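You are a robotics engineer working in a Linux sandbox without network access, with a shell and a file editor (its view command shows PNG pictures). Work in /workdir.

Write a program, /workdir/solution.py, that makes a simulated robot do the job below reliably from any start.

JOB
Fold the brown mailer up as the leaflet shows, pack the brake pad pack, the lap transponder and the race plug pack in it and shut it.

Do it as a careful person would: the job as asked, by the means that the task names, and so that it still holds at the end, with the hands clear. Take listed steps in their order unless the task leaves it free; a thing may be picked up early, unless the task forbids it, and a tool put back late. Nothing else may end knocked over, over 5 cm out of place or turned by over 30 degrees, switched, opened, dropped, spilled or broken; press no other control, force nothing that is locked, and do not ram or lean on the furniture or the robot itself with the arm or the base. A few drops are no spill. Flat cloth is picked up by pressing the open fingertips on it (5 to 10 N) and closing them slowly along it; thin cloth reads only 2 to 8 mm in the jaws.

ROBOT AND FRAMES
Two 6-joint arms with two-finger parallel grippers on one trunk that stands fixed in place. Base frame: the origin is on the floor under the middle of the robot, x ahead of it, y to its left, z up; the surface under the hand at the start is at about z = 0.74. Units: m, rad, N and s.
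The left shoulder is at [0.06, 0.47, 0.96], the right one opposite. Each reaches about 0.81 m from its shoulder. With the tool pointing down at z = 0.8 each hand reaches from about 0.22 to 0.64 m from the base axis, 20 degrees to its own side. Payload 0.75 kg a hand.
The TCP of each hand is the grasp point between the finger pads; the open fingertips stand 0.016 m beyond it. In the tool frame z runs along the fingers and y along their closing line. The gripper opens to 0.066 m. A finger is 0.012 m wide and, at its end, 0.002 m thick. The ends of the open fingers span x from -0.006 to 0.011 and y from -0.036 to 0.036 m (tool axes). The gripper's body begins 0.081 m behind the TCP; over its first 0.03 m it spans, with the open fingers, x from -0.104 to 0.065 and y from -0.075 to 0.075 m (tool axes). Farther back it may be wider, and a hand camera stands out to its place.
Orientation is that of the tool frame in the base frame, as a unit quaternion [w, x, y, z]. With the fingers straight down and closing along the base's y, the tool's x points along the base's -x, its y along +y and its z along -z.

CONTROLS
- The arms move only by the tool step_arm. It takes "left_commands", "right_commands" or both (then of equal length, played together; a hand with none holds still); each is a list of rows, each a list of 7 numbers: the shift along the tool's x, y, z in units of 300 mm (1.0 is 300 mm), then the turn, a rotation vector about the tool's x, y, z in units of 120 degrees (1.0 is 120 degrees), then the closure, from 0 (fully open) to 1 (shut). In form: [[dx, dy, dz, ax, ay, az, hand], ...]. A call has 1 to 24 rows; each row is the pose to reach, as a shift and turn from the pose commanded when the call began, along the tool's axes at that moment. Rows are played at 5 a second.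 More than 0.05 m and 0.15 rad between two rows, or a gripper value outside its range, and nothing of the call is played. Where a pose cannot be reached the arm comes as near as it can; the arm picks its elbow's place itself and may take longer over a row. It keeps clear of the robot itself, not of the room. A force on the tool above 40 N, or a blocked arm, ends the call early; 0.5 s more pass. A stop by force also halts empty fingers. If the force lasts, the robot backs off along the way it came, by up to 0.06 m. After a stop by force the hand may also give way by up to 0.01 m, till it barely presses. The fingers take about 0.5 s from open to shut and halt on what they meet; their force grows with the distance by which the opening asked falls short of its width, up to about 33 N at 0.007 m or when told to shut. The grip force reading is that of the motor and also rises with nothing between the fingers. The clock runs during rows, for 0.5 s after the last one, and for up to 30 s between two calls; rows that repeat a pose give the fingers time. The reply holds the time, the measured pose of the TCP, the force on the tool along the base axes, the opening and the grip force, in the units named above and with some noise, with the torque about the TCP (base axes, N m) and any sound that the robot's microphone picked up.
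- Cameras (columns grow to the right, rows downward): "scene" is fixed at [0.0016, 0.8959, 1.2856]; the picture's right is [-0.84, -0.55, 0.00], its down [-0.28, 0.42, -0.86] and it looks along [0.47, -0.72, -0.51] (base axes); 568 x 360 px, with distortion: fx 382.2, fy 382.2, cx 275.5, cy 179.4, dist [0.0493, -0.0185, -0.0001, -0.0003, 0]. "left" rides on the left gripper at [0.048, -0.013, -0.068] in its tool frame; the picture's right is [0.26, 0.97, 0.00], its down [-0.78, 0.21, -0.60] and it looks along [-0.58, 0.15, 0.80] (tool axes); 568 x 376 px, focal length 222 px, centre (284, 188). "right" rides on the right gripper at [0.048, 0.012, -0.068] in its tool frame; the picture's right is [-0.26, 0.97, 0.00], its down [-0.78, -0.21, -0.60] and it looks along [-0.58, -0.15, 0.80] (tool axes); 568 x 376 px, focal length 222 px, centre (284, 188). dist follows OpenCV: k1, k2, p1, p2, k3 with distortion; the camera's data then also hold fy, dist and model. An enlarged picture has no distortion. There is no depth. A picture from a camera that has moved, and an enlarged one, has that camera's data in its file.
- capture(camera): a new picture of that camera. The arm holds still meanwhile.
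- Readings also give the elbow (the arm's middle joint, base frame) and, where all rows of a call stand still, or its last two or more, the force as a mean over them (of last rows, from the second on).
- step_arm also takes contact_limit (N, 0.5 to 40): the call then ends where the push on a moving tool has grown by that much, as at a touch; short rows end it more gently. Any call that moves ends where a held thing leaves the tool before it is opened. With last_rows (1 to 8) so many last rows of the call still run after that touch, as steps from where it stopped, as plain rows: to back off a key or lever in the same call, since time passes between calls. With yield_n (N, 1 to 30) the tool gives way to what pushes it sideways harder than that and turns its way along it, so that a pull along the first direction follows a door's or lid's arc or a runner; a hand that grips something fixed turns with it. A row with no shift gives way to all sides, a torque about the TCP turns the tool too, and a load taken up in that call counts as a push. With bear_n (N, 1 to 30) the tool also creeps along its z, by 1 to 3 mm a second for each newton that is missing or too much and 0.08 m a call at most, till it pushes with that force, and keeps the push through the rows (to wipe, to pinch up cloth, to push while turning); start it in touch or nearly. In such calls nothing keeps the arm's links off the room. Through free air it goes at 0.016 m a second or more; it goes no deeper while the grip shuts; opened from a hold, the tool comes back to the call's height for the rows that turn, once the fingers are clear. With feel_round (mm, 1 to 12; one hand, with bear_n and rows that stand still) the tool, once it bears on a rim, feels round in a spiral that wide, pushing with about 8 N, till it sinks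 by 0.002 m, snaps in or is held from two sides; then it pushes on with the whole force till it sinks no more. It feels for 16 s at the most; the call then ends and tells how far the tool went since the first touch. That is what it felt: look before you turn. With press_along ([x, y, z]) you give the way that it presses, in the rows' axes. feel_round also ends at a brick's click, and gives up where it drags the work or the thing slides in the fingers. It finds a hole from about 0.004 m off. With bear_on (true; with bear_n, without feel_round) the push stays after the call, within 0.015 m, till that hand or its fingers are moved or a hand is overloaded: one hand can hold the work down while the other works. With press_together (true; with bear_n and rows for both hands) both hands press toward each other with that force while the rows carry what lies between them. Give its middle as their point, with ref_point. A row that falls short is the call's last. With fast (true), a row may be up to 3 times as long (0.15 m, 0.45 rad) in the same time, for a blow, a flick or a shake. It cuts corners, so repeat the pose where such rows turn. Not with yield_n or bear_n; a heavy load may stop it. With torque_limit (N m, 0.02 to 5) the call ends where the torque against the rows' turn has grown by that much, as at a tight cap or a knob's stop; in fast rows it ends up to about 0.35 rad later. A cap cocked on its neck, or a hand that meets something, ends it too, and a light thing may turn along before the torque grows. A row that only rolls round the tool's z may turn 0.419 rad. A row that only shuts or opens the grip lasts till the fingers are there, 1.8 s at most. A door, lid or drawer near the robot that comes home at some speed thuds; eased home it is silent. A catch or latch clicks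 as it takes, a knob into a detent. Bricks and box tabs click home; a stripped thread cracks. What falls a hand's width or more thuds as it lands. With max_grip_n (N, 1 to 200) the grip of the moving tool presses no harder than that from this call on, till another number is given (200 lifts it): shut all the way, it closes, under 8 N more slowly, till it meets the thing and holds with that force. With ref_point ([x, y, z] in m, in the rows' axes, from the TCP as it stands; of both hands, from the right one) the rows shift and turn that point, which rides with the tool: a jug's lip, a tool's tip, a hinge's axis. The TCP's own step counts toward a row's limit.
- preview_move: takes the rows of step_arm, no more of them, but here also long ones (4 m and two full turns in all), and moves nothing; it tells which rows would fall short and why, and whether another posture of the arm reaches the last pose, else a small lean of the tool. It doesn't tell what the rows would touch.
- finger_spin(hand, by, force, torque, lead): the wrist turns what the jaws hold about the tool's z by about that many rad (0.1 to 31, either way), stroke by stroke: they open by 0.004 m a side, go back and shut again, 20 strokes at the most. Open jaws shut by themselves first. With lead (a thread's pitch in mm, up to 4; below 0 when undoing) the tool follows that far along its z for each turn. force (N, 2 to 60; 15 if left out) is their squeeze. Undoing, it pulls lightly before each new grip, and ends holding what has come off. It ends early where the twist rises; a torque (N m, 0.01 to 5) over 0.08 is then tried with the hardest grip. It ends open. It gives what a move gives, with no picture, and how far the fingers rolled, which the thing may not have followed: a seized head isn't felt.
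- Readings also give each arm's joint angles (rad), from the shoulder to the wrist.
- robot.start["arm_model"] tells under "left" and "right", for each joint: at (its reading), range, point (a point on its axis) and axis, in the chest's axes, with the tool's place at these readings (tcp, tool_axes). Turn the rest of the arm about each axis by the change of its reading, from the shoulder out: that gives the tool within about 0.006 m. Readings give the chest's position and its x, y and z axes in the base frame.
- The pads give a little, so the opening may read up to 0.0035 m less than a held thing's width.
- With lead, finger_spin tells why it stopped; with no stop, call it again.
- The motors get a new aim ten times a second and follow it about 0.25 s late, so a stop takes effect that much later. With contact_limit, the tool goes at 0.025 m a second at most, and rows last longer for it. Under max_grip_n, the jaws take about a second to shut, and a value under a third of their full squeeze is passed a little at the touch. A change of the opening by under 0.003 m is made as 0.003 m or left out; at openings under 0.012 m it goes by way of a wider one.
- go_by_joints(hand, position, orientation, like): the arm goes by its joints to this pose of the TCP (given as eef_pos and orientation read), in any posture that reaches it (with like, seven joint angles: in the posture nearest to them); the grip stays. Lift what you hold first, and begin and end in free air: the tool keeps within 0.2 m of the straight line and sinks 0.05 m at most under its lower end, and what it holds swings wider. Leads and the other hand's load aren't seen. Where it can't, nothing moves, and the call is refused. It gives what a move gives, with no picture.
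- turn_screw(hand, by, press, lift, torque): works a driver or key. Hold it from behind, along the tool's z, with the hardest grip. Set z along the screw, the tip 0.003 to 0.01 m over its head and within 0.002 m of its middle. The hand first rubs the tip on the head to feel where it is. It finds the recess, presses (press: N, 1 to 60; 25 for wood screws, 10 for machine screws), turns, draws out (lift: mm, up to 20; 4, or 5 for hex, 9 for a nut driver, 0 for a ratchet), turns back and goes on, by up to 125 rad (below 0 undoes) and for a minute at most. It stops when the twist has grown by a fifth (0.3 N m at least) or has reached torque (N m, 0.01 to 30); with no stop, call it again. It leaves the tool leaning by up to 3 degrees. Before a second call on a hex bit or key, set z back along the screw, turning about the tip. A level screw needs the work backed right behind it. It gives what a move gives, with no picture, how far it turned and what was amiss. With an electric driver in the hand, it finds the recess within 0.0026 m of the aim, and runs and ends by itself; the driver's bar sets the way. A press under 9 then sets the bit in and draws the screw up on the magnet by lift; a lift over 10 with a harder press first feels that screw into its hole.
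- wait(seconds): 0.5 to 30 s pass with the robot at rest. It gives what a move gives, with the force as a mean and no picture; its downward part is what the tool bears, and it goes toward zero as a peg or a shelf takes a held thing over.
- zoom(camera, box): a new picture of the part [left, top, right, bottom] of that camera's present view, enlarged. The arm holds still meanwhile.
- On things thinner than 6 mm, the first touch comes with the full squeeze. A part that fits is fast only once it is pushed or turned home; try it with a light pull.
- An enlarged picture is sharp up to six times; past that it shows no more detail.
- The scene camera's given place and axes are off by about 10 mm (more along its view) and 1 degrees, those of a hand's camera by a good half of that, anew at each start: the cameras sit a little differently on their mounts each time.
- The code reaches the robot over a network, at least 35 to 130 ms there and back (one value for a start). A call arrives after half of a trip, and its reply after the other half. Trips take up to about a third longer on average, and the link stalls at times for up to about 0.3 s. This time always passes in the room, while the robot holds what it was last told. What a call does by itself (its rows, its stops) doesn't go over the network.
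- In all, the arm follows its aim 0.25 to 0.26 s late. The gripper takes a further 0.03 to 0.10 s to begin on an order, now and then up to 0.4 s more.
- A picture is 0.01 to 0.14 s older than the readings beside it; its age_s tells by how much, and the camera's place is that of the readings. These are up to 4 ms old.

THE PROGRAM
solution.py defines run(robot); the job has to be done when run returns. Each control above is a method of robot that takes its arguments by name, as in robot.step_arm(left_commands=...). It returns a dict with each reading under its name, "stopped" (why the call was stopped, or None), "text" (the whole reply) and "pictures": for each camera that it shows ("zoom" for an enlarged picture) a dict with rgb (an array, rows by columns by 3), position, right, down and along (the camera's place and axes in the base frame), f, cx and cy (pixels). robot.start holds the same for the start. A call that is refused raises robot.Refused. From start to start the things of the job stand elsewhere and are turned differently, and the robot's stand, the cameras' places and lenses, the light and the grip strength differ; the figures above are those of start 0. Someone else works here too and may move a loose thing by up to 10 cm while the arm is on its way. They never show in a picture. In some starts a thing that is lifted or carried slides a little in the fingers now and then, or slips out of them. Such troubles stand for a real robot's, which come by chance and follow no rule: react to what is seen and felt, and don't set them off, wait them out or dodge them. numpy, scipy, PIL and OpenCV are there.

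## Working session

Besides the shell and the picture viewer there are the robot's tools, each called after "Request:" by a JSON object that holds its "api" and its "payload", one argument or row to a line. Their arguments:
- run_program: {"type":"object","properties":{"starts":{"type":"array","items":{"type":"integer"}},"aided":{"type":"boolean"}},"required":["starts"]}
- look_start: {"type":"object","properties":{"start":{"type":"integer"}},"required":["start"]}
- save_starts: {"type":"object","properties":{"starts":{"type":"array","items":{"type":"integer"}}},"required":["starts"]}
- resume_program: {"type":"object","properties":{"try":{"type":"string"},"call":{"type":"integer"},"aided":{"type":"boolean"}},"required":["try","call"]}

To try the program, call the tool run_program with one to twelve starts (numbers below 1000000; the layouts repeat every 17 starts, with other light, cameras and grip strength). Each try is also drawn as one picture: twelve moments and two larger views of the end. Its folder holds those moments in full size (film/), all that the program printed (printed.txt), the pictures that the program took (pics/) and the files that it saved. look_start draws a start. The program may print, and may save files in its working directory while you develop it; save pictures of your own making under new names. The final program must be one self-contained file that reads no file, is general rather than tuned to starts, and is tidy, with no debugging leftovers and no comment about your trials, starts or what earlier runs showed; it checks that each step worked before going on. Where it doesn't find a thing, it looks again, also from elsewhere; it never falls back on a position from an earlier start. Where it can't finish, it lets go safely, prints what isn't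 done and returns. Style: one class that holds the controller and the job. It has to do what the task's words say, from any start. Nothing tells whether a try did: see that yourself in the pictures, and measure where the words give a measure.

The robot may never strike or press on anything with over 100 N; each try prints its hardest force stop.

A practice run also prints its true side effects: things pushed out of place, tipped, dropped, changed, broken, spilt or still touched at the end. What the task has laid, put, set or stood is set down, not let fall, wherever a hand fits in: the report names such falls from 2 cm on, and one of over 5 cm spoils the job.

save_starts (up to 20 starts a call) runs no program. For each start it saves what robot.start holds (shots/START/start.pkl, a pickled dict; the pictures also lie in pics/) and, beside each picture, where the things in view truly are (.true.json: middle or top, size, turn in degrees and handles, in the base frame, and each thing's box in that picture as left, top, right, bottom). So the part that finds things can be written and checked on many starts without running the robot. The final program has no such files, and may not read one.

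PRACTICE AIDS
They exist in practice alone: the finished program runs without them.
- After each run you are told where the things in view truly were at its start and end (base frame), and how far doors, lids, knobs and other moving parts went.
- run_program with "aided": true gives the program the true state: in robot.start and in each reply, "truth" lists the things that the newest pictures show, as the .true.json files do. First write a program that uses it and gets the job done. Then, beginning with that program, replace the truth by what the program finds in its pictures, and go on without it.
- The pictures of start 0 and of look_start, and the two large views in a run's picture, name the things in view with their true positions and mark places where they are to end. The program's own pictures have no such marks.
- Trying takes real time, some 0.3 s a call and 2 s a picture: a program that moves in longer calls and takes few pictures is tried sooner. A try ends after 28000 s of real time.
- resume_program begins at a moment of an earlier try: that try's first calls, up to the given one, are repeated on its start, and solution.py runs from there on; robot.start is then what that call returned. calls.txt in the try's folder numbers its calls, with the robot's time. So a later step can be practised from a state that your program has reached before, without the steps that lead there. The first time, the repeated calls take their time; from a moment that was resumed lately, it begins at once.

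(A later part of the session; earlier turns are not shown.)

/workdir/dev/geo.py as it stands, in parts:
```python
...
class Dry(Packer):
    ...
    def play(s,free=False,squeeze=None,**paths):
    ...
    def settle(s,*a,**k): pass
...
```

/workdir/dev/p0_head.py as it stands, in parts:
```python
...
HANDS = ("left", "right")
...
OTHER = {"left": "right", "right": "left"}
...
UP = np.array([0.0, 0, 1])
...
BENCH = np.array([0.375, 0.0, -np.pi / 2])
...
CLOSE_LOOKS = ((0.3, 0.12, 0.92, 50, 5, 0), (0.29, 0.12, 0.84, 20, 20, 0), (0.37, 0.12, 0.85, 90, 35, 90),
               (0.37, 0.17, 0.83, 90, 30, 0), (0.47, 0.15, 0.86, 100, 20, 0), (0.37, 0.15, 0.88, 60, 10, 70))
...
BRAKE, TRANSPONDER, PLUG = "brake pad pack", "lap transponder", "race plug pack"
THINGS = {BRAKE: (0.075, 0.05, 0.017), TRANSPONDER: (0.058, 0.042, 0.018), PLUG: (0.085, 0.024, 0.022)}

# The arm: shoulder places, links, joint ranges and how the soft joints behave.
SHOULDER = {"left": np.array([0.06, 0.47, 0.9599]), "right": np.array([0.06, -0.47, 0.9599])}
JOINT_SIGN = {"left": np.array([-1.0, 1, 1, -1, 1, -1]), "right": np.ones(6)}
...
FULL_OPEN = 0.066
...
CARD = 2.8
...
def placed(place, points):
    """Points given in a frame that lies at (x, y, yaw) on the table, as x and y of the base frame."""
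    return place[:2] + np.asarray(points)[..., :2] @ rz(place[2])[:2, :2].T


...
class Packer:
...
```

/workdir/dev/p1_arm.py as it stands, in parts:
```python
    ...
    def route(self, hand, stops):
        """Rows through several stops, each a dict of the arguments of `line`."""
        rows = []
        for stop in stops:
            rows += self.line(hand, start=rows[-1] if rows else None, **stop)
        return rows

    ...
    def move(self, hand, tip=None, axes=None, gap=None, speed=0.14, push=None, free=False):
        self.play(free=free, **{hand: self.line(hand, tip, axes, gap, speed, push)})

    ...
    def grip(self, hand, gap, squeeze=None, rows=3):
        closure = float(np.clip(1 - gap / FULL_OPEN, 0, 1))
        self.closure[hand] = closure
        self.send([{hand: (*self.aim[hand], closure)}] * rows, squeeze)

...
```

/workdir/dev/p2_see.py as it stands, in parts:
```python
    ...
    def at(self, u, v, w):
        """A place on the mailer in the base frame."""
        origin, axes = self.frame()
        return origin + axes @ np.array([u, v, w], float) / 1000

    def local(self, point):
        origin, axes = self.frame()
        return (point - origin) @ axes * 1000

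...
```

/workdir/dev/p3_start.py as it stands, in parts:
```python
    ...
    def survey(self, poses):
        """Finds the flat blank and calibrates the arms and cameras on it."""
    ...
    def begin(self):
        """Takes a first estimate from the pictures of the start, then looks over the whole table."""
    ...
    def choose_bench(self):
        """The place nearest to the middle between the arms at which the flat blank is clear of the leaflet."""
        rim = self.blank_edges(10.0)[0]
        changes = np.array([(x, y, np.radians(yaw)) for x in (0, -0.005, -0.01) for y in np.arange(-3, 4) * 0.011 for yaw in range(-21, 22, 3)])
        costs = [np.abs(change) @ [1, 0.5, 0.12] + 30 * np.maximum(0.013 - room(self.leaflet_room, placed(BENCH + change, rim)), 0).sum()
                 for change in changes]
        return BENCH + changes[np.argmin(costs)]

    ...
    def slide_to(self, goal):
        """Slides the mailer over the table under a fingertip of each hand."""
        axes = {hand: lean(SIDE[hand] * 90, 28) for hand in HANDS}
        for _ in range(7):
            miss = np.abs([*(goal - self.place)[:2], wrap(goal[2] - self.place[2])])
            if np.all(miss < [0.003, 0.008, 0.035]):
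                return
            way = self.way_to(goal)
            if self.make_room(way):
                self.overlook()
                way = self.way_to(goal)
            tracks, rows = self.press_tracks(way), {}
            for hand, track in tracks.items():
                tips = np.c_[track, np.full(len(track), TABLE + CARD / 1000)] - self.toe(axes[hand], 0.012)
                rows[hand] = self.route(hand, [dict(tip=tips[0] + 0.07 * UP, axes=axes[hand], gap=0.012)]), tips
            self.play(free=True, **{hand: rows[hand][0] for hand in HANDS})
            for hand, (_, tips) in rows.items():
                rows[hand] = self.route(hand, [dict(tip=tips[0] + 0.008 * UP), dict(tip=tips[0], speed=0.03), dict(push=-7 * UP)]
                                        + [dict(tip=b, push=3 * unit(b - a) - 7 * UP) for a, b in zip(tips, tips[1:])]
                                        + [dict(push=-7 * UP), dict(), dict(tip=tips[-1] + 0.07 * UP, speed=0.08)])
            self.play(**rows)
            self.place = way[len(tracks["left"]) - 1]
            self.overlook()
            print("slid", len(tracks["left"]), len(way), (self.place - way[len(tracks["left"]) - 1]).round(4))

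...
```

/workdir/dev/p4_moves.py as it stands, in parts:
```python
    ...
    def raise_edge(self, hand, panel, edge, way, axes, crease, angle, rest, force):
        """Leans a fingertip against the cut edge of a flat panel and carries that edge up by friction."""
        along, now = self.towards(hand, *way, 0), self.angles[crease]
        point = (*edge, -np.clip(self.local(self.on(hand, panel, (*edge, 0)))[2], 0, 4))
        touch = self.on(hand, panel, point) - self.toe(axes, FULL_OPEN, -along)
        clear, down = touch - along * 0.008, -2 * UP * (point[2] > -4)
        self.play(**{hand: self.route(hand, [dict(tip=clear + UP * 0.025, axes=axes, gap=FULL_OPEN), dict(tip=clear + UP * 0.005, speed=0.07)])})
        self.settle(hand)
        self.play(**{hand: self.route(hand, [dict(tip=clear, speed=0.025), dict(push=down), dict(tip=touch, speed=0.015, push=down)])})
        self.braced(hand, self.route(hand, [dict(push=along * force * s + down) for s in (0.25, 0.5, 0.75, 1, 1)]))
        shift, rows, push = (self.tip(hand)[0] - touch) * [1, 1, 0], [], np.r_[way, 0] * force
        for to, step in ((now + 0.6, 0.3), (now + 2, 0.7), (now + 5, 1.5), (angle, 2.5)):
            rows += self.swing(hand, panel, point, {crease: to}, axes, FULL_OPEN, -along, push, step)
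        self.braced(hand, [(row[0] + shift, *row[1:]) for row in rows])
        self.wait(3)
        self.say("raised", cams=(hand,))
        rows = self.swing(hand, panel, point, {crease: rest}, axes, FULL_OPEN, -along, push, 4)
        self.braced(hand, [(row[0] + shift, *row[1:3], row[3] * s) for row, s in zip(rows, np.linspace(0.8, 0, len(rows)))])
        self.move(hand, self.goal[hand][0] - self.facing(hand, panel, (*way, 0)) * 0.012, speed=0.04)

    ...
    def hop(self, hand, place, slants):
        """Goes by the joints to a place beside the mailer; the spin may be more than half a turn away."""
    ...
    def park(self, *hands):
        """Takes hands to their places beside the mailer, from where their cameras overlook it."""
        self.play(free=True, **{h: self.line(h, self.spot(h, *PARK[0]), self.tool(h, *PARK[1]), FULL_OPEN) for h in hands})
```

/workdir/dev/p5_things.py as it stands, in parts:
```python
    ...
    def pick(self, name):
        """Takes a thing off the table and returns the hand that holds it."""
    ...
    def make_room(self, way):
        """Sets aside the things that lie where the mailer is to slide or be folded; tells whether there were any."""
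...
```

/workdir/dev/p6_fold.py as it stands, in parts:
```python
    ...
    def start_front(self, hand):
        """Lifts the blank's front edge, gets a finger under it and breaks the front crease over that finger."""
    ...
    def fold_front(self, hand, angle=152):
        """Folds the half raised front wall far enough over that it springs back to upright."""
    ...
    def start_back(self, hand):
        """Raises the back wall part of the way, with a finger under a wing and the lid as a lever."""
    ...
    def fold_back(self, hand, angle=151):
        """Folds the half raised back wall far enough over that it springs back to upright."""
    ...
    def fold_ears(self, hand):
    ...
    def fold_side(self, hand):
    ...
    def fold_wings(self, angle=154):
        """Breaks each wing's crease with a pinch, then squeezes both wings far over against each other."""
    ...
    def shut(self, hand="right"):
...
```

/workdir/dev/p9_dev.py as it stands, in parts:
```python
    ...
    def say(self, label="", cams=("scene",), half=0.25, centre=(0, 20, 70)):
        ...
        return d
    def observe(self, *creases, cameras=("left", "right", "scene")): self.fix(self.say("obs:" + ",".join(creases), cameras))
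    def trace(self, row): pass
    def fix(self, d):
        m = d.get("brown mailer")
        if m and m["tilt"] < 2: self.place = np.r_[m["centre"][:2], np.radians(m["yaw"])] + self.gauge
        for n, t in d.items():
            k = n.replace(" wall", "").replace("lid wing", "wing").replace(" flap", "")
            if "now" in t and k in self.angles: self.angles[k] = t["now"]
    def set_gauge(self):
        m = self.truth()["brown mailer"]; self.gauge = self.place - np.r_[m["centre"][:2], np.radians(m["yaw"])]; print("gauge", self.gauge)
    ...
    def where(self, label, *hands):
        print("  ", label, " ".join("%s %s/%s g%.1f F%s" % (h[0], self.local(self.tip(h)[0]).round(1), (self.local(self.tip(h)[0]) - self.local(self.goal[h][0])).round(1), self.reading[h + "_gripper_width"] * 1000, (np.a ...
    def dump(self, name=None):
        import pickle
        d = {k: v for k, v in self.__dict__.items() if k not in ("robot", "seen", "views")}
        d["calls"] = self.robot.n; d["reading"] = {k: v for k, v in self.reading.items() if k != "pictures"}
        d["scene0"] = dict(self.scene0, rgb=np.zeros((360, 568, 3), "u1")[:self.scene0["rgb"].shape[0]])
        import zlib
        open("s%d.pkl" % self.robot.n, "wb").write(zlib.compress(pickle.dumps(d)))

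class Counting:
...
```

```bash
cd /workdir && python3 - <<'E'
def sub(p,a,b):
    s=open(p).read(); assert a in s,(p,a); open(p,'w').write(s.replace(a,b))
sub('dev/p4_moves.py',"-2 * UP * (point[2] > -4)","-6 * UP * (point[2] > -4)")
sub('dev/p3_start.py',"for _ in range(7):","for _ in range(10):")
sub('dev/p0_head.py',"\n# The arm: shoulder",'''# Where along the floor each thing is set down and where it is then pushed to.
LAYOUT = {BRAKE: (-26, -42), TRANSPONDER: (30, 45), PLUG: (4, 4)}

# The arm: shoulder''')
sub('dev/p9_dev.py','''def observe(self, *creases, cameras=("left", "right", "scene")): self.fix(self.say("obs:" + ",".join(creases), cameras))''','''def observe(self, *creases, cameras=None): self.fix(self.say("obs:" + ",".join(creases), ("left", "right", "scene")))''')
open('dev/p5_things.py','a').write('''
    def pack(self, name):
        """Sets a thing down on the floor of the box and pushes it to its place, where the open fingers do not fit."""
        (put, end), (_, width, height) = LAYOUT[name], 1000 * np.array(THINGS[name])
        hand = self.pick(name)
        self.move(hand, self.goal[hand][0] + 0.08 * UP)
        self.hop(hand, (170, -40, 125), (0, 23, -90))
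        self.move(hand, self.at(put, 1, 95), free=True)
        self.settle(hand)
        self.say("over", cams=HANDS)
        low = CARD + height - 10.5
        self.play(**{hand: self.route(hand, [dict(tip=self.at(put, 1, low + 14), speed=0.08), dict(tip=self.at(put, 5, low + 7), speed=0.03),
                                             dict(tip=self.at(put, 5, low), speed=0.02)])})
        self.where("down", hand)
        self.grip(hand, (width + 7) / 1000)
        self.play(**{hand: self.route(hand, [dict(tip=self.at(put, 5, 32), speed=0.06), dict(tip=self.at(0, 0, 70), gap=FULL_OPEN)])})
        self.packed(name, hand)
        if put != end:
            way = np.sign(end - put)
            first, last = put - way * (width / 2 + 12), end - way * (width / 2 + 7.3)
            self.play(**{hand: self.route(hand, [dict(tip=self.at(first, 9, 50), gap=0, speed=0.05), dict(tip=self.at(first, 9, 11), speed=0.08),
                                                 dict(tip=self.at(last, 9, 11), speed=0.025), dict(), dict(tip=self.at(first, 9, 25)),
                                                 dict(tip=self.at(0, 0, 70)), dict(gap=FULL_OPEN), dict()])})
            self.packed(name, hand)
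        self.move(hand, self.at(0, 0, 105))
        self.park(hand)
        self.observe()
''')
sub('dev/p9_dev.py',"    def trace(","""    def packed(self, name, hand):
        d = self.say("packed " + name, (hand,))
        print("    ", *["%s %s %.0f t%s;" % (n[:5], self.local(np.array(d[n]["centre"]) + [*self.gauge[:2], 0]).round(0), d[n]["yaw"] - np.degrees(self.place[2]), d[n]["tilt"]) for n in THINGS if n in d and abs(d[n]["centre"][1]) < .15])
    def trace(""")
E
cat > dev/f2.py <<'E'
def job(s):
    s.begin(); bench=s.choose_bench(); print('place',s.place,'bench',bench-BENCH,{k:v.round(3) for k,v in s.things.items()})
    s.dump()
    s.slide_to(bench); s.make_room([s.place]); s.survey(CLOSE_LOOKS); s.set_gauge(); s.say('ready')
    h='right' if placed(s.place,[0,.2])[1]>-.015 else 'left'
    s.start_front(h); s.fold_front(h); s.start_back(OTHER[h]); s.fold_back(OTHER[h])
    s.slide_to(BENCH)
    for h in HANDS[::-1]: s.fold_ears(h)
    for h in HANDS[::-1]: s.fold_side(h)
    for n in THINGS: s.pack(n)
    s.fold_wings(); s.shut()
def run(robot):
    s=Packer(Counting(robot)); job(s)
E
cat dev/dry.py; sed -n 1,200p dev/geo.py | grep -n "def \|class " ; python3 dev/build.py dev/f2.py
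```

```text
"""dry.py exp.py x y yaw | dry.py exp.py state.pkl"""
import sys
exec(open('/workdir/dev/lib.py').read()); exec(open('/workdir/dev/geo.py').read()); exec(open(sys.argv[1]).read())
s=Dry([float(a) for a in sys.argv[2:5]] if len(sys.argv)>4 else (.361,.004,-90))
for h in HANDS: s.jump(h,[.36,-SIDE[h]*.15,.88],lean(SIDE[h]*60,10,SIDE[h]*70))
if len(sys.argv)==3:
    st=load(sys.argv[2]); p=Packer(s.robot); p.__dict__.update(st)
    s.place,s.angles,s.closure,s.goal,s.base=p.place,p.angles,p.closure,p.goal,p.base
    for h in HANDS: s.jump(h,*p.goal[h],near=p.joints(h))
job(s); s.say('end')
pickle.dump(s.film,open('/tmp/film.pkl','wb'))
3:def boxpts(x,y,z): return np.array([(a,b,c) for a in x for b in y for c in z],float)
4:def hand_parts(hand,gap):
15:def draw_hand(im,view,hand,tip,axes,gap,col=(0,255,0)):
20:def planes(p):
22:def cloud(p,step=.005):
29:def panel_cloud(n):
38:def parts(hand,gap):
42:def dist(eq,pts): return (pts@eq[:,:3].T+eq[:,3]).max(1).min()
44:class Dry(Packer):
46:    def __init__(s,place,start=5):
49:    def joints(s,h): return s.q[h] if hasattr(s,'q') else Packer.joints(s,h)
50:    def mark(s,k,d):
52:    def check(s,angles):
77:    def play(s,free=False,squeeze=None,**paths):
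93:    def swing(s,hand,panel,point,angles,*a,**k):
98:    def observe(s,*a,**k): s.say('obs '+' '.join(a)[:9])
99:    def sweep(s,*a,**k):
101:    def come(s,*a,**k):
103:    def trace(s,r): s.track.append((r[0],dict(s.angles)))
104:    def wait(s,t): s.rows+=t*5
105:    def fix(s,d): pass
106:    def send(s,steps,squeeze=None): s.rows+=len(steps)+2.5
107:    def jump(s,hand,tip,axes,near=None):
113:    def settle(s,*a,**k): pass
114:    def reach_goal(s,*a,**k): pass
115:    def where(s,*a,**k): pass
116:    def dump(s,*a,**k): pass
117:    def say(s,label='',*a,**k):
121:def sketch(frame,az=-60,el=30,size=380,scale=.95):
```

Request:
{"api": "run_program", "payload": {
  "starts": [7,13,6,15],
  "aided": true
}}

```text
start 7: the program crashed; ended at 498 s after 336 calls; force stops 3, the hardest at 48 N; side effects: none; picture: runs/049_start7/film.png
truly, at the start (base frame, m): brown mailer middle [0.307, -0.162, 0.741], turned -102.0 degrees; brake pad pack middle [0.426, 0.186, 0.748], turned -173.0 degrees; brown mailer inside top [0.311, -0.163, 0.743], turned -102.0 degrees; lap transponder middle [0.445, -0.453, 0.749], turned 169.0 degrees; race plug pack middle [0.231, -0.442, 0.751], turned 79.0 degrees; brown mailer left front ear middle [0.249, -0.039, 0.741], turned to -0.0 degrees (shut 90.0, open 0.0); brown mailer left outer wall middle [0.331, -0.047, 0.741], turned to -0.0 degrees (shut 90.0, open 0.0); brown mailer left wall top middle [0.338, -0.014, 0.741], turned to 0.0 degrees (shut 90.0, open 0.0); brown mailer left inner wall middle [0.344, 0.017, 0.741], turned to 0.0 degrees (shut 90.0, open 0.0); brown mailer front wall middle [0.225, -0.145, 0.741], turned to -0.0 degrees (shut 90.0, open 0.0); brown mailer left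 back ear middle [0.409, -0.073, 0.741], turned to 0.0 degrees (shut 90.0, open 0.0); brown mailer right inner wall middle [0.269, -0.341, 0.741], turned to 0.0 degrees (shut 90.0, open 0.0); brown mailer right wall top middle [0.276, -0.31, 0.741], turned to 0.0 degrees (shut 90.0, open 0.0); brown mailer back wall middle [0.389, -0.179, 0.741], turned to -0.0 degrees (shut 90.0, open 0.0); brown mailer right outer wall middle [0.283, -0.278, 0.741], turned to -0.0 degrees (shut 90.0, open 0.0); brown mailer right back ear middle [0.365, -0.285, 0.741], turned to 0.0 degrees (shut 90.0, open 0.0)
truly, at the end (base frame, m): brown mailer middle [0.339, -0.035, 0.741], turned -84.0 degrees; brake pad pack middle [0.497, 0.296, 0.748], turned -174.0 degrees; brown mailer inside top [0.342, -0.034, 0.743], turned -84.0 degrees; lap transponder middle [0.445, -0.453, 0.749], turned 169.0 degrees; race plug pack middle [0.231, -0.442, 0.751], turned 79.0 degrees; brown mailer left inner wall middle [0.319, 0.148, 0.742], turned to 0.1 degrees (shut 90.0, open 0.0); brown mailer front wall middle [0.28, -0.041, 0.77], turned to 80.0 degrees (shut 90.0, open 0.0); brown mailer right front ear middle [0.312, -0.124, 0.773], turned to 87.4 degrees (shut 90.0, open 0.0); brown mailer left wall top middle [0.322, 0.115, 0.742], turned to -0.0 degrees (shut 90.0, open 0.0); brown mailer back wall middle [0.399, -0.028, 0.77], turned to 77.5 degrees (shut 90.0, open 0.0); brown mailer right back ear middle [0.385, -0.116, 0.774], turned to 87.5 degrees (shut 90.0, open 0.0); brown mailer right outer wall middle [0.35, -0.142, 0.763], turned to 47.5 degrees (shut 90.0, open 0.0); brown mailer right inner wall middle [0.349, -0.135, 0.803], turned to 63.2 degrees (shut 90.0, open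 0.0); brown mailer left outer wall middle [0.326, 0.083, 0.742], turned to 0.0 degrees (shut 90.0, open 0.0); brown mailer right wall top middle [0.352, -0.162, 0.789], turned to 45.7 degrees (shut 90.0, open 0.0); brown mailer left front ear middle [0.294, 0.046, 0.773], turned to 90.0 degrees (shut 90.0, open 0.0)
truly, parts that move: brown mailer left front ear turns from 90 (shut) to 0 (open) degrees: -0 at the start, -8.2 to 153.5 on the way, 90 at the end; brown mailer left outer wall turns from 90 (shut) to 0 (open) degrees: -0 at the start, -0 to 7.7 on the way, 0 at the end; brown mailer left wall top turns from 90 (shut) to 0 (open) degrees: 0 at the start, -0.3 to 7.4 on the way, -0 at the end; brown mailer left inner wall turns from 90 (shut) to 0 (open) degrees: 0 at the start, 0 to 6.7 on the way, 0.1 at the end; brown mailer front wall turns from 90 (shut) to 0 (open) degrees: -0 at the start, -0 to 137.7 on the way, 80 at the end; brown mailer left back ear turns from 90 (shut) to 0 (open) degrees: 0 at the start, -14.9 to 161.8 on the way, 95 at the end; brown mailer right inner wall turns from 90 (shut) to 0 (open) degrees: 0 at the start, 0 to 110.6 on the way, 63.2 at the end; brown mailer right wall top turns from 90 (shut) to 0 (open) degrees: 0 at the start, -0.4 to 82.6 on the way, 45.7 at the end
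 arm can: row 1 (row 1: the arm would meet the robot's body; short by 0.023 m and 0.052 rad) | stops so far: 1, the hardest at 40 N
[48 t=493 #328]  | M [3. 3. 1.] -0.8 t0 | l [-161.5   -5.8   41.6]/[-39.4   0.2 -70. ] r [25.4 -1.3  3.3]/[ 1.6  5.7 -1.4]
TROUBLE time: 493.4 | right hand out of reach, approached as far as the arm can: row 1 (row 1: the arm would meet the robot's body; short by 0.008 m and 0.017 rad) | stops so far: 1, the hardest at 40 N
[obs:left outer,left inner t=494 #333]  | M [3. 3. 1.] -0.8 t0 | l [-203.3    1.2   54.4]/[ 8.1  5.2 10.7] r [25.4 -1.4  3.3]/[ 1.6  5.6 -1.4]
TROUBLE time: 496.9 | stops so far: 2, the hardest at 48 N | stopped in row 10 (left hand): the force on the tool passed its limit at 48 N (the readings are from after the stop); the commanded pose is now the measured one
TROUBLE time: 498.0 | stops so far: 3, the hardest at 48 N | stopped in row 3 (left hand): the force on the tool passed its limit at 47 N (the readings are from after the stop); the commanded pose is now the measured one
Traceback (most recent call last):
  File "solution.py", line 1555, in run
    s=Packer(Counting(robot)); job(s)
                               ~~~^^^
  File "solution.py", line 1551, in job
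    for h in HANDS[::-1]: s.fold_side(h)
                          ~~~~~~~~~~~^^^
  File "solution.py", line 1392, in fold_side
    self.roll_side(hand)
    ~~~~~~~~~~~~~~^^^^^^
  File "solution.py", line 1354, in roll_side
    self.braced(hand, rows)
    ~~~~~~~~~~~^^^^^^^^^^^^
  File "solution.py", line 908, in braced
    self.play(**{hand: rows, other: brace})
    ~~~~~~~~~^^^^^^^^^^^^^^^^^^^^^^^^^^^^^^
  File "solution.py", line 363, in play
    self.send(steps[first:first + size], squeeze)
    ~~~~~~~~~^^^^^^^^^^^^^^^^^^^^^^^^^^^^^^^^^^^^
  File "solution.py", line 376, in send
    self.note(self.robot.step_arm(**calls))
              ~~~~~~~~~~~~~~~~~~~^^^^^^^^^
  File "solution.py", line 1539, in call
    return getattr(self.r, name)(**kw)
           ~~~~~~~~~~~~~~~~~~~~~^^^^^^
Refused: row 1 steps farther than a row can; nothing moved

start 13: the program ran to its end; ended at 838 s after 548 calls; force stops 2, the hardest at 40 N; side effects: none; picture: runs/049_start13/film.png
truly, at the start (base frame, m): brown mailer middle [0.332, -0.048, 0.741], turned -109.0 degrees; brake pad pack middle [0.39, 0.221, 0.748], turned 121.0 degrees; brown mailer inside top [0.336, -0.049, 0.743], turned -109.0 degrees; lap transponder middle [0.36, -0.365, 0.749], turned 113.0 degrees; race plug pack middle [0.387, -0.457, 0.751], turned -20.0 degrees; brown mailer left front ear middle [0.289, 0.081, 0.741], turned to -0.0 degrees (shut 90.0, open 0.0); brown mailer front wall middle [0.253, -0.021, 0.741], turned to 0.0 degrees (shut 90.0, open 0.0); brown mailer left outer wall middle [0.37, 0.064, 0.741], turned to -0.0 degrees (shut 90.0, open 0.0); brown mailer left wall top middle [0.38, 0.095, 0.741], turned to 0.0 degrees (shut 90.0, open 0.0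); brown mailer left inner wall middle [0.391, 0.126, 0.741], turned to 0.0 degrees (shut 90.0, open 0.0); brown mailer left back ear middle [0.445, 0.029, 0.741], turned to 0.0 degrees (shut 90.0, open 0.0); brown mailer back wall middle [0.411, -0.075, 0.741], turned to -0.0 degrees (shut 90.0, open 0.0); brown mailer right front ear middle [0.219, -0.125, 0.741], turned to -0.0 degrees (shut 90.0, open 0.0); brown mailer right outer wall middle [0.294, -0.16, 0.741], turned to -0.0 degrees (shut 90.0, open 0.0); brown mailer right lid wing middle [0.458, -0.194, 0.741], turned to 0.0 degrees (shut 90.0, open 0.0); brown mailer right wall top middle [0.284, -0.191, 0.741], turned to 0.0 degrees (shut 90.0, open 0.0)
truly, at the end (base frame, m): brown mailer middle [0.293, -0.049, 0.741], turned -86.0 degrees; brake pad pack middle [0.298, -0.015, 0.751], turned 1.0 degrees; brown mailer inside top [0.297, -0.049, 0.743], turned -86.0 degrees; lap transponder middle [0.304, -0.067, 0.752], turned 0.0 degrees; race plug pack middle [0.299, -0.052, 0.772], turned -176.0 degrees; brown mailer right lid wing middle [0.343, -0.122, 0.855], turned to 92.4 degrees (shut 90.0, open 0.0); brown mailer left lid wing middle [0.332, 0.033, 0.855], turned to 82.9 degrees (shut 90.0, open 0.0); brown mailer right inner wall middle [0.301, -0.155, 0.799], turned to 63.6 degrees (shut 90.0, open 0.0); brown mailer right wall top middle [0.303, -0.182, 0.783], turned to 51.3 degrees (shut 90.0, open 0.0); brown mailer left inner wall middle [0.28, 0.133, 0.742], turned to 0.0 degrees (shut 90.0, open 0.0); brown mailer left wall top middle [0.283, 0.101, 0.742], turned to -0.0 degrees (shut 90.0, open 0.0); brown mailer right back ear middle [0.333, -0.133, 0.772], turned to 87.8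 degrees (shut 90.0, open 0.0); brown mailer right outer wall middle [0.301, -0.16, 0.761], turned to 40.6 degrees (shut 90.0, open 0.0); brown mailer left back ear middle [0.321, 0.036, 0.772], turned to 94.0 degrees (shut 90.0, open 0.0); brown mailer tuck flap middle [0.344, -0.046, 0.921], turned to 57.3 degrees (shut 90.0, open 0.0); brown mailer left outer wall middle [0.285, 0.068, 0.742], turned to 0.0 degrees (shut 90.0, open 0.0)
truly, parts that move: brown mailer left front ear turns from 90 (shut) to 0 (open) degrees: -0 at the start, -20.7 to 154.1 on the way, 89 at the end; brown mailer front wall turns from 90 (shut) to 0 (open) degrees: 0 at the start, 0 to 143.5 on the way, 83.3 at the end; brown mailer left outer wall turns from 90 (shut) to 0 (open) degrees: -0 at the start, -0 to 2.8 on the way, 0 at the end; brown mailer left wall top turns from 90 (shut) to 0 (open) degrees: 0 at the start, -0.4 to 12.2 on the way, -0 at the end; brown mailer left inner wall turns from 90 (shut) to 0 (open) degrees: 0 at the start, 0 to 12 on the way, 0 at the end; brown mailer left back ear turns from 90 (shut) to 0 (open) degrees: 0 at the start, -17.4 to 160.1 on the way, 94 at the end; brown mailer back wall turns from 90 (shut) to 0 (open) degrees: -0 at the start, -0 to 144 on the way, 84.5 at the end; brown mailer right front ear turns from 90 (shut) to 0 (open) degrees: -0 at the start, -20.7 to 158.3 on the way, 80.5 at the end
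3]/[ -4.6  -2.  -11.7]
     brake [-19.   6.  11.] 90 t0;
[obs: t=647 #434]  | M [9. 6. 1.] -0.4 t0 | 
pick lap transponder right 0.87 [-0.001  0.    -0.001]
   lifted r [332.  -46.7  40.6]/[ 0.6 -1.9 -2.9] g41.5 F[ 0. -1. -7.] stops so far
[over t=668 #451]  | M [1. 3. 1.] -0.4 t0 | r [30.7 -0.9 90. ]/[ 0.7 -1.9 -5. ]
   down r [29.7  6.   8.7]/[-0.3  1.  -1.6] g41.5 F[ 7. -6.  6.] stops so far
[packed lap transponder t=673 #455] FW=83.0 RBE=82.1 RFE=80.1 RIW=59.8 ROW=40.0 | M [1. 3. 1.] 0.6 t0 | r [ 2.  -3.  61.4]/[ 2.  -3.  -8.6]
     brake [-30.   4.  11.] 89 t0; lap t [30.  6. 12.] 90 t0;
[packed lap transponder t=678 #457]  | M [1. 3. 1.] 0.6 t0 | r [ 2.9 -3.2 60.7]/[ 2.9 -3.2 -9.3]
     brake [-30.   4.  11.] 89 t0; lap t [21. 10. 12.] 90 t0;
[obs: t=683 #462] RWT=47.6 | M [1. 3. 1.] 0.6 t0 | 
pick race plug pack right 0.92 [-0.   -0.    0.02]
   lifted r [424.2 -35.5  43.7]/[ 0.1 -1.8 -3.8] g23.1 F[-1.  0. -7.] stops so far
[over t=703 #479]  | M [1. 3. 1.] -0.4 t0 | r [ 3.9  0.9 92.7]/[-0.1 -0.1 -2.3]
   down r [-2.9  8.2 25.6]/[-6.9  3.2 11.3] g23.4 F[ 6. -7. 15.] stops so far
[packed race plug pack t=709 #483]  | M [1. 3. 1.] -0.4 t0 | r [ 2.4 -1.6 61.9]/[ 2.4 -1.6 -8.1]
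     brake [-30.   4.  11.] 88 t0; lap t [20. 10. 12.] 90 t0; race  [ 2.  4. 32.] -88 t0;
[obs: t=714 #488]  | M [1. 3. 1.] -0.4 t0 | 
[obs:left wing,right wing,lid t=744 #500] LLW=48.6 RIW=63.4 RLW=47.6 ROW=48.3 RWT=51.5 | M [ 2. -0.  1.] -0.4 t0 | 
[wings over t=761 #505] LLW=141.9 lid=3.0 RBE=83.5 RIW=64.1 RLW=161.6 ROW=49.9 | M [9. 6. 1.] -3.4 t0 | l [-51.2  66.8 121.8]/[-4.4  7.3 -3.3] r [ 48.5  63.9 122.3]/[ 1.8  4.4 -2.7]
[obs:left wing,right wing,lid t=768 #511] LLW=83.1 RLW=97.2 ROW=43.2 | M [9. 7. 1.] -1.4 t0 | 
[obs:lid,tuck t=774 #516] BW=84.4 LFE=83.0 lid=1.4 | M [1. 3. 1.] -0.4 t0 | l [-100.5  -30.1   37.1]/[-13.   -8.1 -26.9]
[105 t=789 #521] BW=73.0 lid=4.9 RLW=92.8 TF=95.3 | M [1. 5. 1.] -0.4 t0 | l [-100.9  -30.3   36.8]/[-13.3  -8.3 -27.2]
[obs:lid,tuck t=794 #527] BW=85.3 lid=1.2 TF=54.1 | M [1. 3. 1.] -0.4 t0 | l [-100.9  -30.3   36.8]/[-13.3  -8.3 -27.2]
[lid bent t=808 #533] BW=77.5 LFE=86.1 TF=53.5 | M [ -5. -58.   1.] -14.4 t0 | l [-102.5  -30.9   34.5]/[-15.   -8.9 -29.6] r [  4.9  -1.5 140.5]/[ 0.9  0.6 -2.7]
[62 t=816 #537] BW=92.5 LFE=89.0 lid=11.0 RBE=87.8 TF=103.5 | M [  0. -62.   1.] -6.4 t0 | l [-99.7 -36.6  34.2]/[-12.1 -14.6 -29.8] r [  3.2 -21.7  92.4]/[-0.2  1.4  0.1]
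[obs:lid,tuck t=838 #548] ROW=40.6 TF=57.3 | M [  3. -81.   1.] -1.4 t0 |

start 6: the program ran to its end; ended at 749 s after 466 calls; force stops 0; side effects: none; picture: runs/049_start6/film.png
truly, at the start (base frame, m): brown mailer middle [0.357, -0.155, 0.741], turned -86.0 degrees; brake pad pack middle [0.359, 0.323, 0.748], turned 158.0 degrees; brown mailer inside top [0.361, -0.155, 0.743], turned -86.0 degrees; lap transponder middle [0.557, -0.371, 0.749], turned 133.0 degrees; race plug pack middle [0.671, -0.309, 0.751], turned 116.0 degrees; brown mailer right inner wall middle [0.368, -0.338, 0.741], turned to 0.0 degrees (shut 90.0, open 0.0); brown mailer right wall top middle [0.366, -0.306, 0.741], turned to 0.0 degrees (shut 90.0, open 0.0); brown mailer right outer wall middle [0.364, -0.273, 0.741], turned to -0.0 degrees (shut 90.0, open 0.0); brown mailer right back ear middle [0.446, -0.259, 0.741], turned to 0.0 degrees (shut 90.0, open 0.0); brown mailer left inner wall middle [0.345, 0.027, 0.741], turned to 0.0 degrees (shut 90.0, open 0.0); brown mailer left wall top middle [0.347, -0.005, 0.741], turned to 0.0 degrees (shut 90.0, open 0.0); brown mailer left front ear middle [0.268, -0.052, 0.741], turned to -0.0 degrees (shut 90.0, open 0.0); brown mailer left outer wall middle [0.349, -0.038, 0.741], turned to -0.0 degrees (shut 90.0, open 0.0); brown mailer right front ear middle [0.282, -0.269, 0.741], turned to -0.0 degrees (shut 90.0, open 0.0); brown mailer right lid wing middle [0.529, -0.243, 0.741], turned to 0.0 degrees (shut 90.0, open 0.0); brown mailer left back ear middle [0.432, -0.042, 0.741], turned to 0.0 degrees (shut 90.0, open 0.0)
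truly, at the end (base frame, m): brown mailer middle [0.369, 0.005, 0.741], turned -92.0 degrees; brown mailer left wall top middle [0.371, 0.09, 0.801], turned to 80.1 degrees (shut 90.0, open 0.0); brown mailer right wall top middle [0.367, -0.08, 0.801], turned to 82.1 degrees (shut 90.0, open 0.0); brown mailer left front ear middle [0.341, 0.091, 0.77], turned to 89.7 degrees (shut 90.0, open 0.0); brown mailer left outer wall middle [0.372, 0.093, 0.771], turned to 89.6 degrees (shut 90.0, open 0.0); brown mailer right outer wall middle [0.367, -0.083, 0.771], turned to 89.6 degrees (shut 90.0, open 0.0); brown mailer left lid wing middle [0.372, 0.082, 0.777], turned to 89.2 degrees (shut 90.0, open 0.0); brown mailer left inner wall middle [0.371, 0.086, 0.773], turned to 99.1 degrees (shut 90.0, open 0.0); brown mailer right lid wing middle [0.368, -0.072, 0.777], turned to 89.0 degrees (shut 90.0, open 0.0); brown mailer right inner wall middle [0.367, -0.076, 0.772], turned to 97.2 degrees (shut 90.0, open 0.0); brown mailer lid middle [0.369, 0.005, 0.798], turned to 91.2 degrees (shut 90.0, open 0.0); brown mailer front wall middle [0.315, 0.007, 0.771], turned to 89.2 degrees (shut 90.0, open 0.0); brown mailer tuck flap middle [0.318, 0.006, 0.77], turned to 88.3 degrees (shut 90.0, open 0.0); brown mailer back wall middle [0.422, 0.004, 0.771], turned to 91.2 degrees (shut 90.0, open 0.0)
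truly, parts that move: brown mailer right inner wall turns from 90 (shut) to 0 (open) degrees: 0 at the start, 0 to 100.2 on the way, 97.2 at the end; brown mailer right wall top turns from 90 (shut) to 0 (open) degrees: 0 at the start, -0.4 to 97.9 on the way, 82.1 at the end; brown mailer right outer wall turns from 90 (shut) to 0 (open) degrees: -0 at the start, -0 to 90.5 on the way, 89.6 at the end; brown mailer right back ear turns from 90 (shut) to 0 (open) degrees: 0 at the start, -28 to 158.2 on the way, 89.5 at the end; brown mailer left inner wall turns from 90 (shut) to 0 (open) degrees: 0 at the start, 0 to 105.4 on the way, 99.1 at the end; brown mailer left wall top turns from 90 (shut) to 0 (open) degrees: 0 at the start, -0.4 to 98.4 on the way, 80.1 at the end; brown mailer left front ear turns from 90 (shut) to 0 (open) degrees: -0 at the start, -28.5 to 157.6 on the way, 89.7 at the end; brown mailer left outer wall turns from 90 (shut) to 0 (open) degrees: -0 at the start, -0 to 90.4 on the way, 89.6 at the end
 [-26.   9.  11.] 88 t0;
[packed brake pad pack t=554 #354] LIW=101.6 LWT=77.6 | M [-4. -3.  1.] -0.7 t0 | l [-0.8  1.4 66.4]/[-0.8  1.4 -3.6]
     brake [-27.   8.  11.] 88 t0;
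[obs: t=559 #359]  | M [-4. -3.  1.] -0.7 t0 | 
pick lap transponder right 0.91 [ 0.     0.001 -0.008]
   lifted r [379.  182.   40.2]/[ 0.5 -1.5 -3.3] g41.5 F[-0.  0. -6.]
[over t=578 #373] BW=90.1 LWT=78.7 RLW=-1.1 | M [ -6. -12.   1.] -4.7 t0 | r [28.7  0.9 95.6]/[-1.3 -0.1  0.6]
   down r [28.4  5.4 13.3]/[-1.6  0.4  3. ] g41.5 F[10. -6.  5.]
[packed lap transponder t=584 #377] LIW=100.2 | M [  6. -17.   1.] -0.7 t0 | r [-0.1  0.3 70.5]/[-0.1  0.3  0.5]
     brake [-27.  -4.  11.] 91 t0; lap t [35.  5. 12.] 92 t0;
[packed lap transponder t=588 #379]  | M [  6. -17.   1.] -0.7 t0 | r [ 2.6 -0.4 66. ]/[ 2.6 -0.4 -4. ]
     brake [-27.  -4.  11.] 91 t0; lap t [36.  5. 12.] 91 t0;
[obs: t=593 #384]  | M [  6. -17.   1.] -0.7 t0 | 
pick race plug pack right 0.86 [ 0.001 -0.     0.037]
   lifted r [306.7 316.1  42.4]/[ 1.4 -1.5 -5.1] g24.0 F[ 2. -0. -6.]
[over t=611 #397] lid=3.8 | M [ 1. -1.  1.] 0.3 t0 | r [ 3.8  0.2 95. ]/[-0.2 -0.8 -0. ]
   down r [-4.7  6.9 29.9]/[-8.7  1.9 15.6] g23.6 F[11. -7. 17.]
[packed race plug pack t=617 #401]  | M [ 1. -1.  1.] 0.3 t0 | r [-1.2  2.  69.3]/[-1.2  2.  -0.7]
     brake [-32.  11.  11.] 92 t0; lap t [25. 24. 12.] 91 t0; race  [-0.  6. 32.] 269 t3;
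[obs: t=622 #406]  | M [ 1. -1.  1.] 0.3 t0 | 
[obs:left wing,right wing,lid t=652 #418] LIW=99.6 LLW=46.7 LWT=79.6 lid=4.6 RLW=49.4 | M [1. 5. 1.] 1.3 t0 | 
[wings over t=670 #423] LLW=152.5 lid=3.9 RLW=149.6 | M [-1.  8.  1.] -0.7 t0 | l [-49.4  51.9 123.7]/[-2.5  6.1  0.6] r [ 48.9  51.7 123.1]/[1.9 5.9 0. ]
[obs:left wing,right wing,lid t=677 #429] LLW=89.3 RLW=84.2 | M [-1.  4.  1.] 0.3 t0 | 
[obs:lid,tuck t=683 #434] lid=5.3 | M [ 1. -1.  1.] 0.3 t0 | l [-88.5 -24.5  61.3]/[-0.9 -2.5 -2.8]
[105 t=698 #439] FW=89.4 lid=-8.7 TF=99.4 | M [1. 0. 2.] 1.3 t0 | l [-88.5 -24.3  61.1]/[-0.9 -2.3 -3. ]
[obs:lid,tuck t=704 #445] lid=1.2 TF=55.4 | M [1. 0. 1.] 1.3 t0 | l [-88.5 -24.2  61. ]/[-0.9 -2.2 -3.1]
[lid bent t=718 #451] lid=18.9 RWT=80.9 TF=60.4 | M [ 2. -3.  2.] -1.7 t0 | l [-91.3 -22.6  58.8]/[-3.3 -1.1 -5.2] r [ 11.2  -0.3 152.8]/[ 7.2 13.5 12.4]
[62 t=726 #455] LOW=90.4 lid=55.6 RLW=88.1 RWT=82.1 TF=129.2 | M [ 2. -4.  1.] -2.7 t0 | l [-90.8 -22.9  58.9]/[-2.8 -1.5 -5.1] r [ 10.3 -20.5  83.4]/[ 7.  10.4 -1.5]
[obs:lid,tuck t=749 #466] LOW=89.6 RIW=97.2 RLW=89.0 | M [ 2. -4.  1.] -2.7 t0 |

start 15: the program ran to its end; ended at 776 s after 489 calls; force stops 0; side effects: none; picture: runs/049_start15/film.png
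truly, at the start (base frame, m): brown mailer middle [0.415, -0.14, 0.741], turned -20.0 degrees; brake pad pack middle [0.446, 0.355, 0.748], turned -161.0 degrees; brown mailer inside top [0.416, -0.136, 0.743], turned -20.0 degrees; lap transponder middle [0.511, -0.356, 0.749], turned -83.0 degrees; race plug pack middle [0.408, -0.334, 0.751], turned -162.0 degrees; brown mailer front wall middle [0.386, -0.218, 0.741], turned to 0.0 degrees (shut 90.0, open 0.0); brown mailer right front ear middle [0.489, -0.255, 0.741], turned to -0.0 degrees (shut 90.0, open 0.0); brown mailer left back ear middle [0.341, -0.025, 0.741], turned to 0.0 degrees (shut 90.0, open 0.0); brown mailer left front ear middle [0.285, -0.179, 0.741], turned to -0.0 degrees (shut 90.0, open 0.0); brown mailer left lid wing middle [0.38, 0.05, 0.741], turned to 0.0 degrees (shut 90.0, open 0.0); brown mailer left inner wall middle [0.243, -0.077, 0.741], turned to 0.0 degrees (shut 90.0, open 0.0); brown mailer left wall top middle [0.273, -0.088, 0.741], turned to 0.0 degrees (shut 90.0, open 0.0); brown mailer left outer wall middle [0.304, -0.099, 0.741], turned to -0.0 degrees (shut 90.0, open 0.0); brown mailer right outer wall middle [0.526, -0.181, 0.741], turned to -0.0 degrees (shut 90.0, open 0.0); brown mailer right wall top middle [0.557, -0.192, 0.741], turned to 0.0 degrees (shut 90.0, open 0.0); brown mailer back wall middle [0.444, -0.061, 0.741], turned to -0.0 degrees (shut 90.0, open 0.0)
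truly, at the end (base frame, m): brown mailer middle [0.262, 0.026, 0.741], turned -97.0 degrees; brake pad pack middle [0.278, 0.051, 0.751], turned -7.0 degrees; lap transponder middle [0.268, -0.003, 0.752], turned 174.0 degrees; race plug pack middle [0.269, 0.023, 0.772], turned -9.0 degrees; brown mailer right lid wing middle [0.311, -0.074, 0.854], turned to 43.3 degrees (shut 90.0, open 0.0); brown mailer left lid wing middle [0.351, 0.114, 0.851], turned to -5.4 degrees (shut 90.0, open 0.0); brown mailer left inner wall middle [0.276, 0.137, 0.803], turned to 47.7 degrees (shut 90.0, open 0.0); brown mailer left wall top middle [0.278, 0.159, 0.781], turned to 54.7 degrees (shut 90.0, open 0.0); brown mailer right wall top middle [0.246, -0.1, 0.789], turned to 53.9 degrees (shut 90.0, open 0.0); brown mailer right inner wall middle [0.249, -0.071, 0.799], turned to 63.3 degrees (shut 90.0, open 0.0); brown mailer tuck flap middle [0.327, 0.018, 0.918], turned to 63.8 degrees (shut 90.0, open 0.0); brown mailer left outer wall middle [0.275, 0.137, 0.76], turned to 38.1 degrees (shut 90.0, open 0.0); brown mailer right back ear middle [0.287, -0.063, 0.774], turned to 91.0 degrees (shut 90.0, open 0.0); brown mailer right outer wall middle [0.248, -0.081, 0.764], turned to 48.5 degrees (shut 90.0, open 0.0); brown mailer left back ear middle [0.308, 0.104, 0.773], turned to 94.5 degrees (shut 90.0, open 0.0); brown mailer left front ear middle [0.24, 0.113, 0.771], turned to 93.2 degrees (shut 90.0, open 0.0)
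truly, parts that move: brown mailer front wall turns from 90 (shut) to 0 (open) degrees: 0 at the start, 0 to 148.6 on the way, 88.4 at the end; brown mailer right front ear turns from 90 (shut) to 0 (open) degrees: -0 at the start, -34.9 to 161.5 on the way, 87.2 at the end; brown mailer left back ear turns from 90 (shut) to 0 (open) degrees: 0 at the start, -27.8 to 160.2 on the way, 94.5 at the end; brown mailer left front ear turns from 90 (shut) to 0 (open) degrees: -0 at the start, -34.9 to 158 on the way, 93.2 at the end; brown mailer left lid wing turns from 90 (shut) to 0 (open) degrees: 0 at the start, -23.6 to 98.8 on the way, -5.4 at the end; brown mailer left inner wall turns from 90 (shut) to 0 (open) degrees: 0 at the start, 0 to 88.6 on the way, 47.7 at the end; brown mailer left wall top turns from 90 (shut) to 0 (open) degrees: 0 at the start, -0.4 to 98 on the way, 54.7 at the end; brown mailer left outer wall turns from 90 (shut) to 0 (open) degrees: -0 at the start, -0 to 89.3 on the way, 38.1 at the end
9  0.9] g41.6 F[ 7. -5.  4.]
[packed lap transponder t=609 #396] RFE=87.2 RIW=57.0 | M [-2. -1.  1.] 0.7 t0 | r [-1.7 -2.5 70.4]/[-1.7 -2.5  0.4]
     brake [-28.   9.  11.] 90 t0; lap t [29.  4. 12.] -89 t0;
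[packed lap transponder t=614 #398] ROW=40.2 | M [-2. -1.  1.] 0.7 t0 | r [ 2.6  1.8 64.6]/[ 2.6  1.8 -5.4]
     brake [-28.   9.  11.] 90 t0; lap t [26.  6. 12.] -89 t0;
[obs: t=619 #403]  | M [-2. -1.  1.] 0.7 t0 | 
pick race plug pack right 0.92 [-0.001  0.001 -0.   ]
   lifted r [347.9  41.9  48.3]/[-0.3  1.1  0.8] g23.1 F[-2.  4. -7.]
[over t=638 #419]  | M [-2. -1.  1.] 0.7 t0 | r [ 4.1 -0.5 91.2]/[ 0.1 -1.5 -3.8]
   down r [-4.2  6.2 29. ]/[-8.2  1.2 14.7] g23.8 F[11. -7. 16.]
[packed race plug pack t=643 #423]  | M [-2. -1.  1.] 0.7 t0 | r [ 2.1  0.6 66.5]/[ 2.1  0.6 -3.5]
     brake [-28.   9.  11.] 90 t0; lap t [26.  6. 12.] -88 t0; race  [-1.  0. 32.] 89 t3;
[obs: t=648 #428]  | M [-2. -1.  1.] 0.7 t0 | 
[obs:left wing,right wing,lid t=678 #440] LIW=47.9 LLW=47.3 LWT=54.9 lid=4.2 RIW=62.7 RLW=49.7 ROW=49.0 RWT=53.8 | M [-1. -8.  1.] 1.7 t0 | 
[wings over t=696 #445] BW=74.3 lid=11.0 RLW=29.2 TF=1.1 | M [-22.  -9.   1.] 1.7 t0 | l [-50.9  59.6 128.5]/[-4.  10.5  4.9] r [ 58.7  61.8 122.6]/[11.8 12.7 -1. ]
[obs:left wing,right wing,lid t=704 #451] LLW=44.1 LOW=47.0 RLW=43.7 | M [-23. -12.   1.] 0.7 t0 | 
[obs:lid,tuck t=710 #456] BW=79.4 LIW=54.7 LOW=43.8 LWT=64.2 lid=5.3 | M [-2. -1.  1.] 0.7 t0 | l [-86.5 -22.6  64.1]/[ 1.  -0.6  0. ]
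[105 t=725 #461] BW=81.1 LBE=90.3 LIW=50.0 LOW=39.0 LWT=71.2 lid=-15.2 TF=102.4 | M [-2.  0.  1.] 0.7 t0 | l [-90.  -21.9  61.9]/[-2.5  0.1 -2.2] r [ 29.8  96.1 156.1]/[-0.2 -2.1  0.7]
[obs:lid,tuck t=730 #467] BW=82.2 LBE=92.7 LOW=37.9 LWT=72.6 lid=-1.6 TF=56.1 | M [-2.  0.  1.] 0.7 t0 | l [-90.4 -22.   61. ]/[-2.8 -0.  -3.1]
[lid bent t=745 #474] BW=88.4 FW=89.4 LBE=94.5 LFE=82.5 LIW=45.5 LLW=-5.1 LOW=30.2 LWT=80.3 lid=14.2 RLW=43.1 TF=50.0 | M [ 0. -3.  2.] -0.3 t0 | l [-95.  -22.9  56.9]/[-7.4  0.1 -7.2] r [  6.5   9.1 150.6]/[2.5 4.3 6.2]
[62 t=753 #478] LBE=95.2 LFE=86.5 LIW=41.4 LLW=-9.0 LOW=28.1 LWT=85.1 lid=38.4 RIW=67.2 RLW=34.7 TF=95.6 | M [ 0. -3.  1.] -0.3 t0 | l [-96.2 -22.5  55.5]/[-8.6  0.5 -8.6] r [  6.6   0.3 112.3]/[ 3.3 18.3 16. ]
TROUBLE time: 768.4 | stopped in row 6 (right hand): the held thing left the tool; the commanded pose is now the measured one
[obs:lid,tuck t=776 #489] LBE=94.5 LIW=47.7 LLW=-5.4 LOW=38.1 LWT=54.7 RBE=91.0 RIW=63.3 RLW=43.3 TF=63.8 | M [  2. -85.   1.] -8.3 t0 |
```

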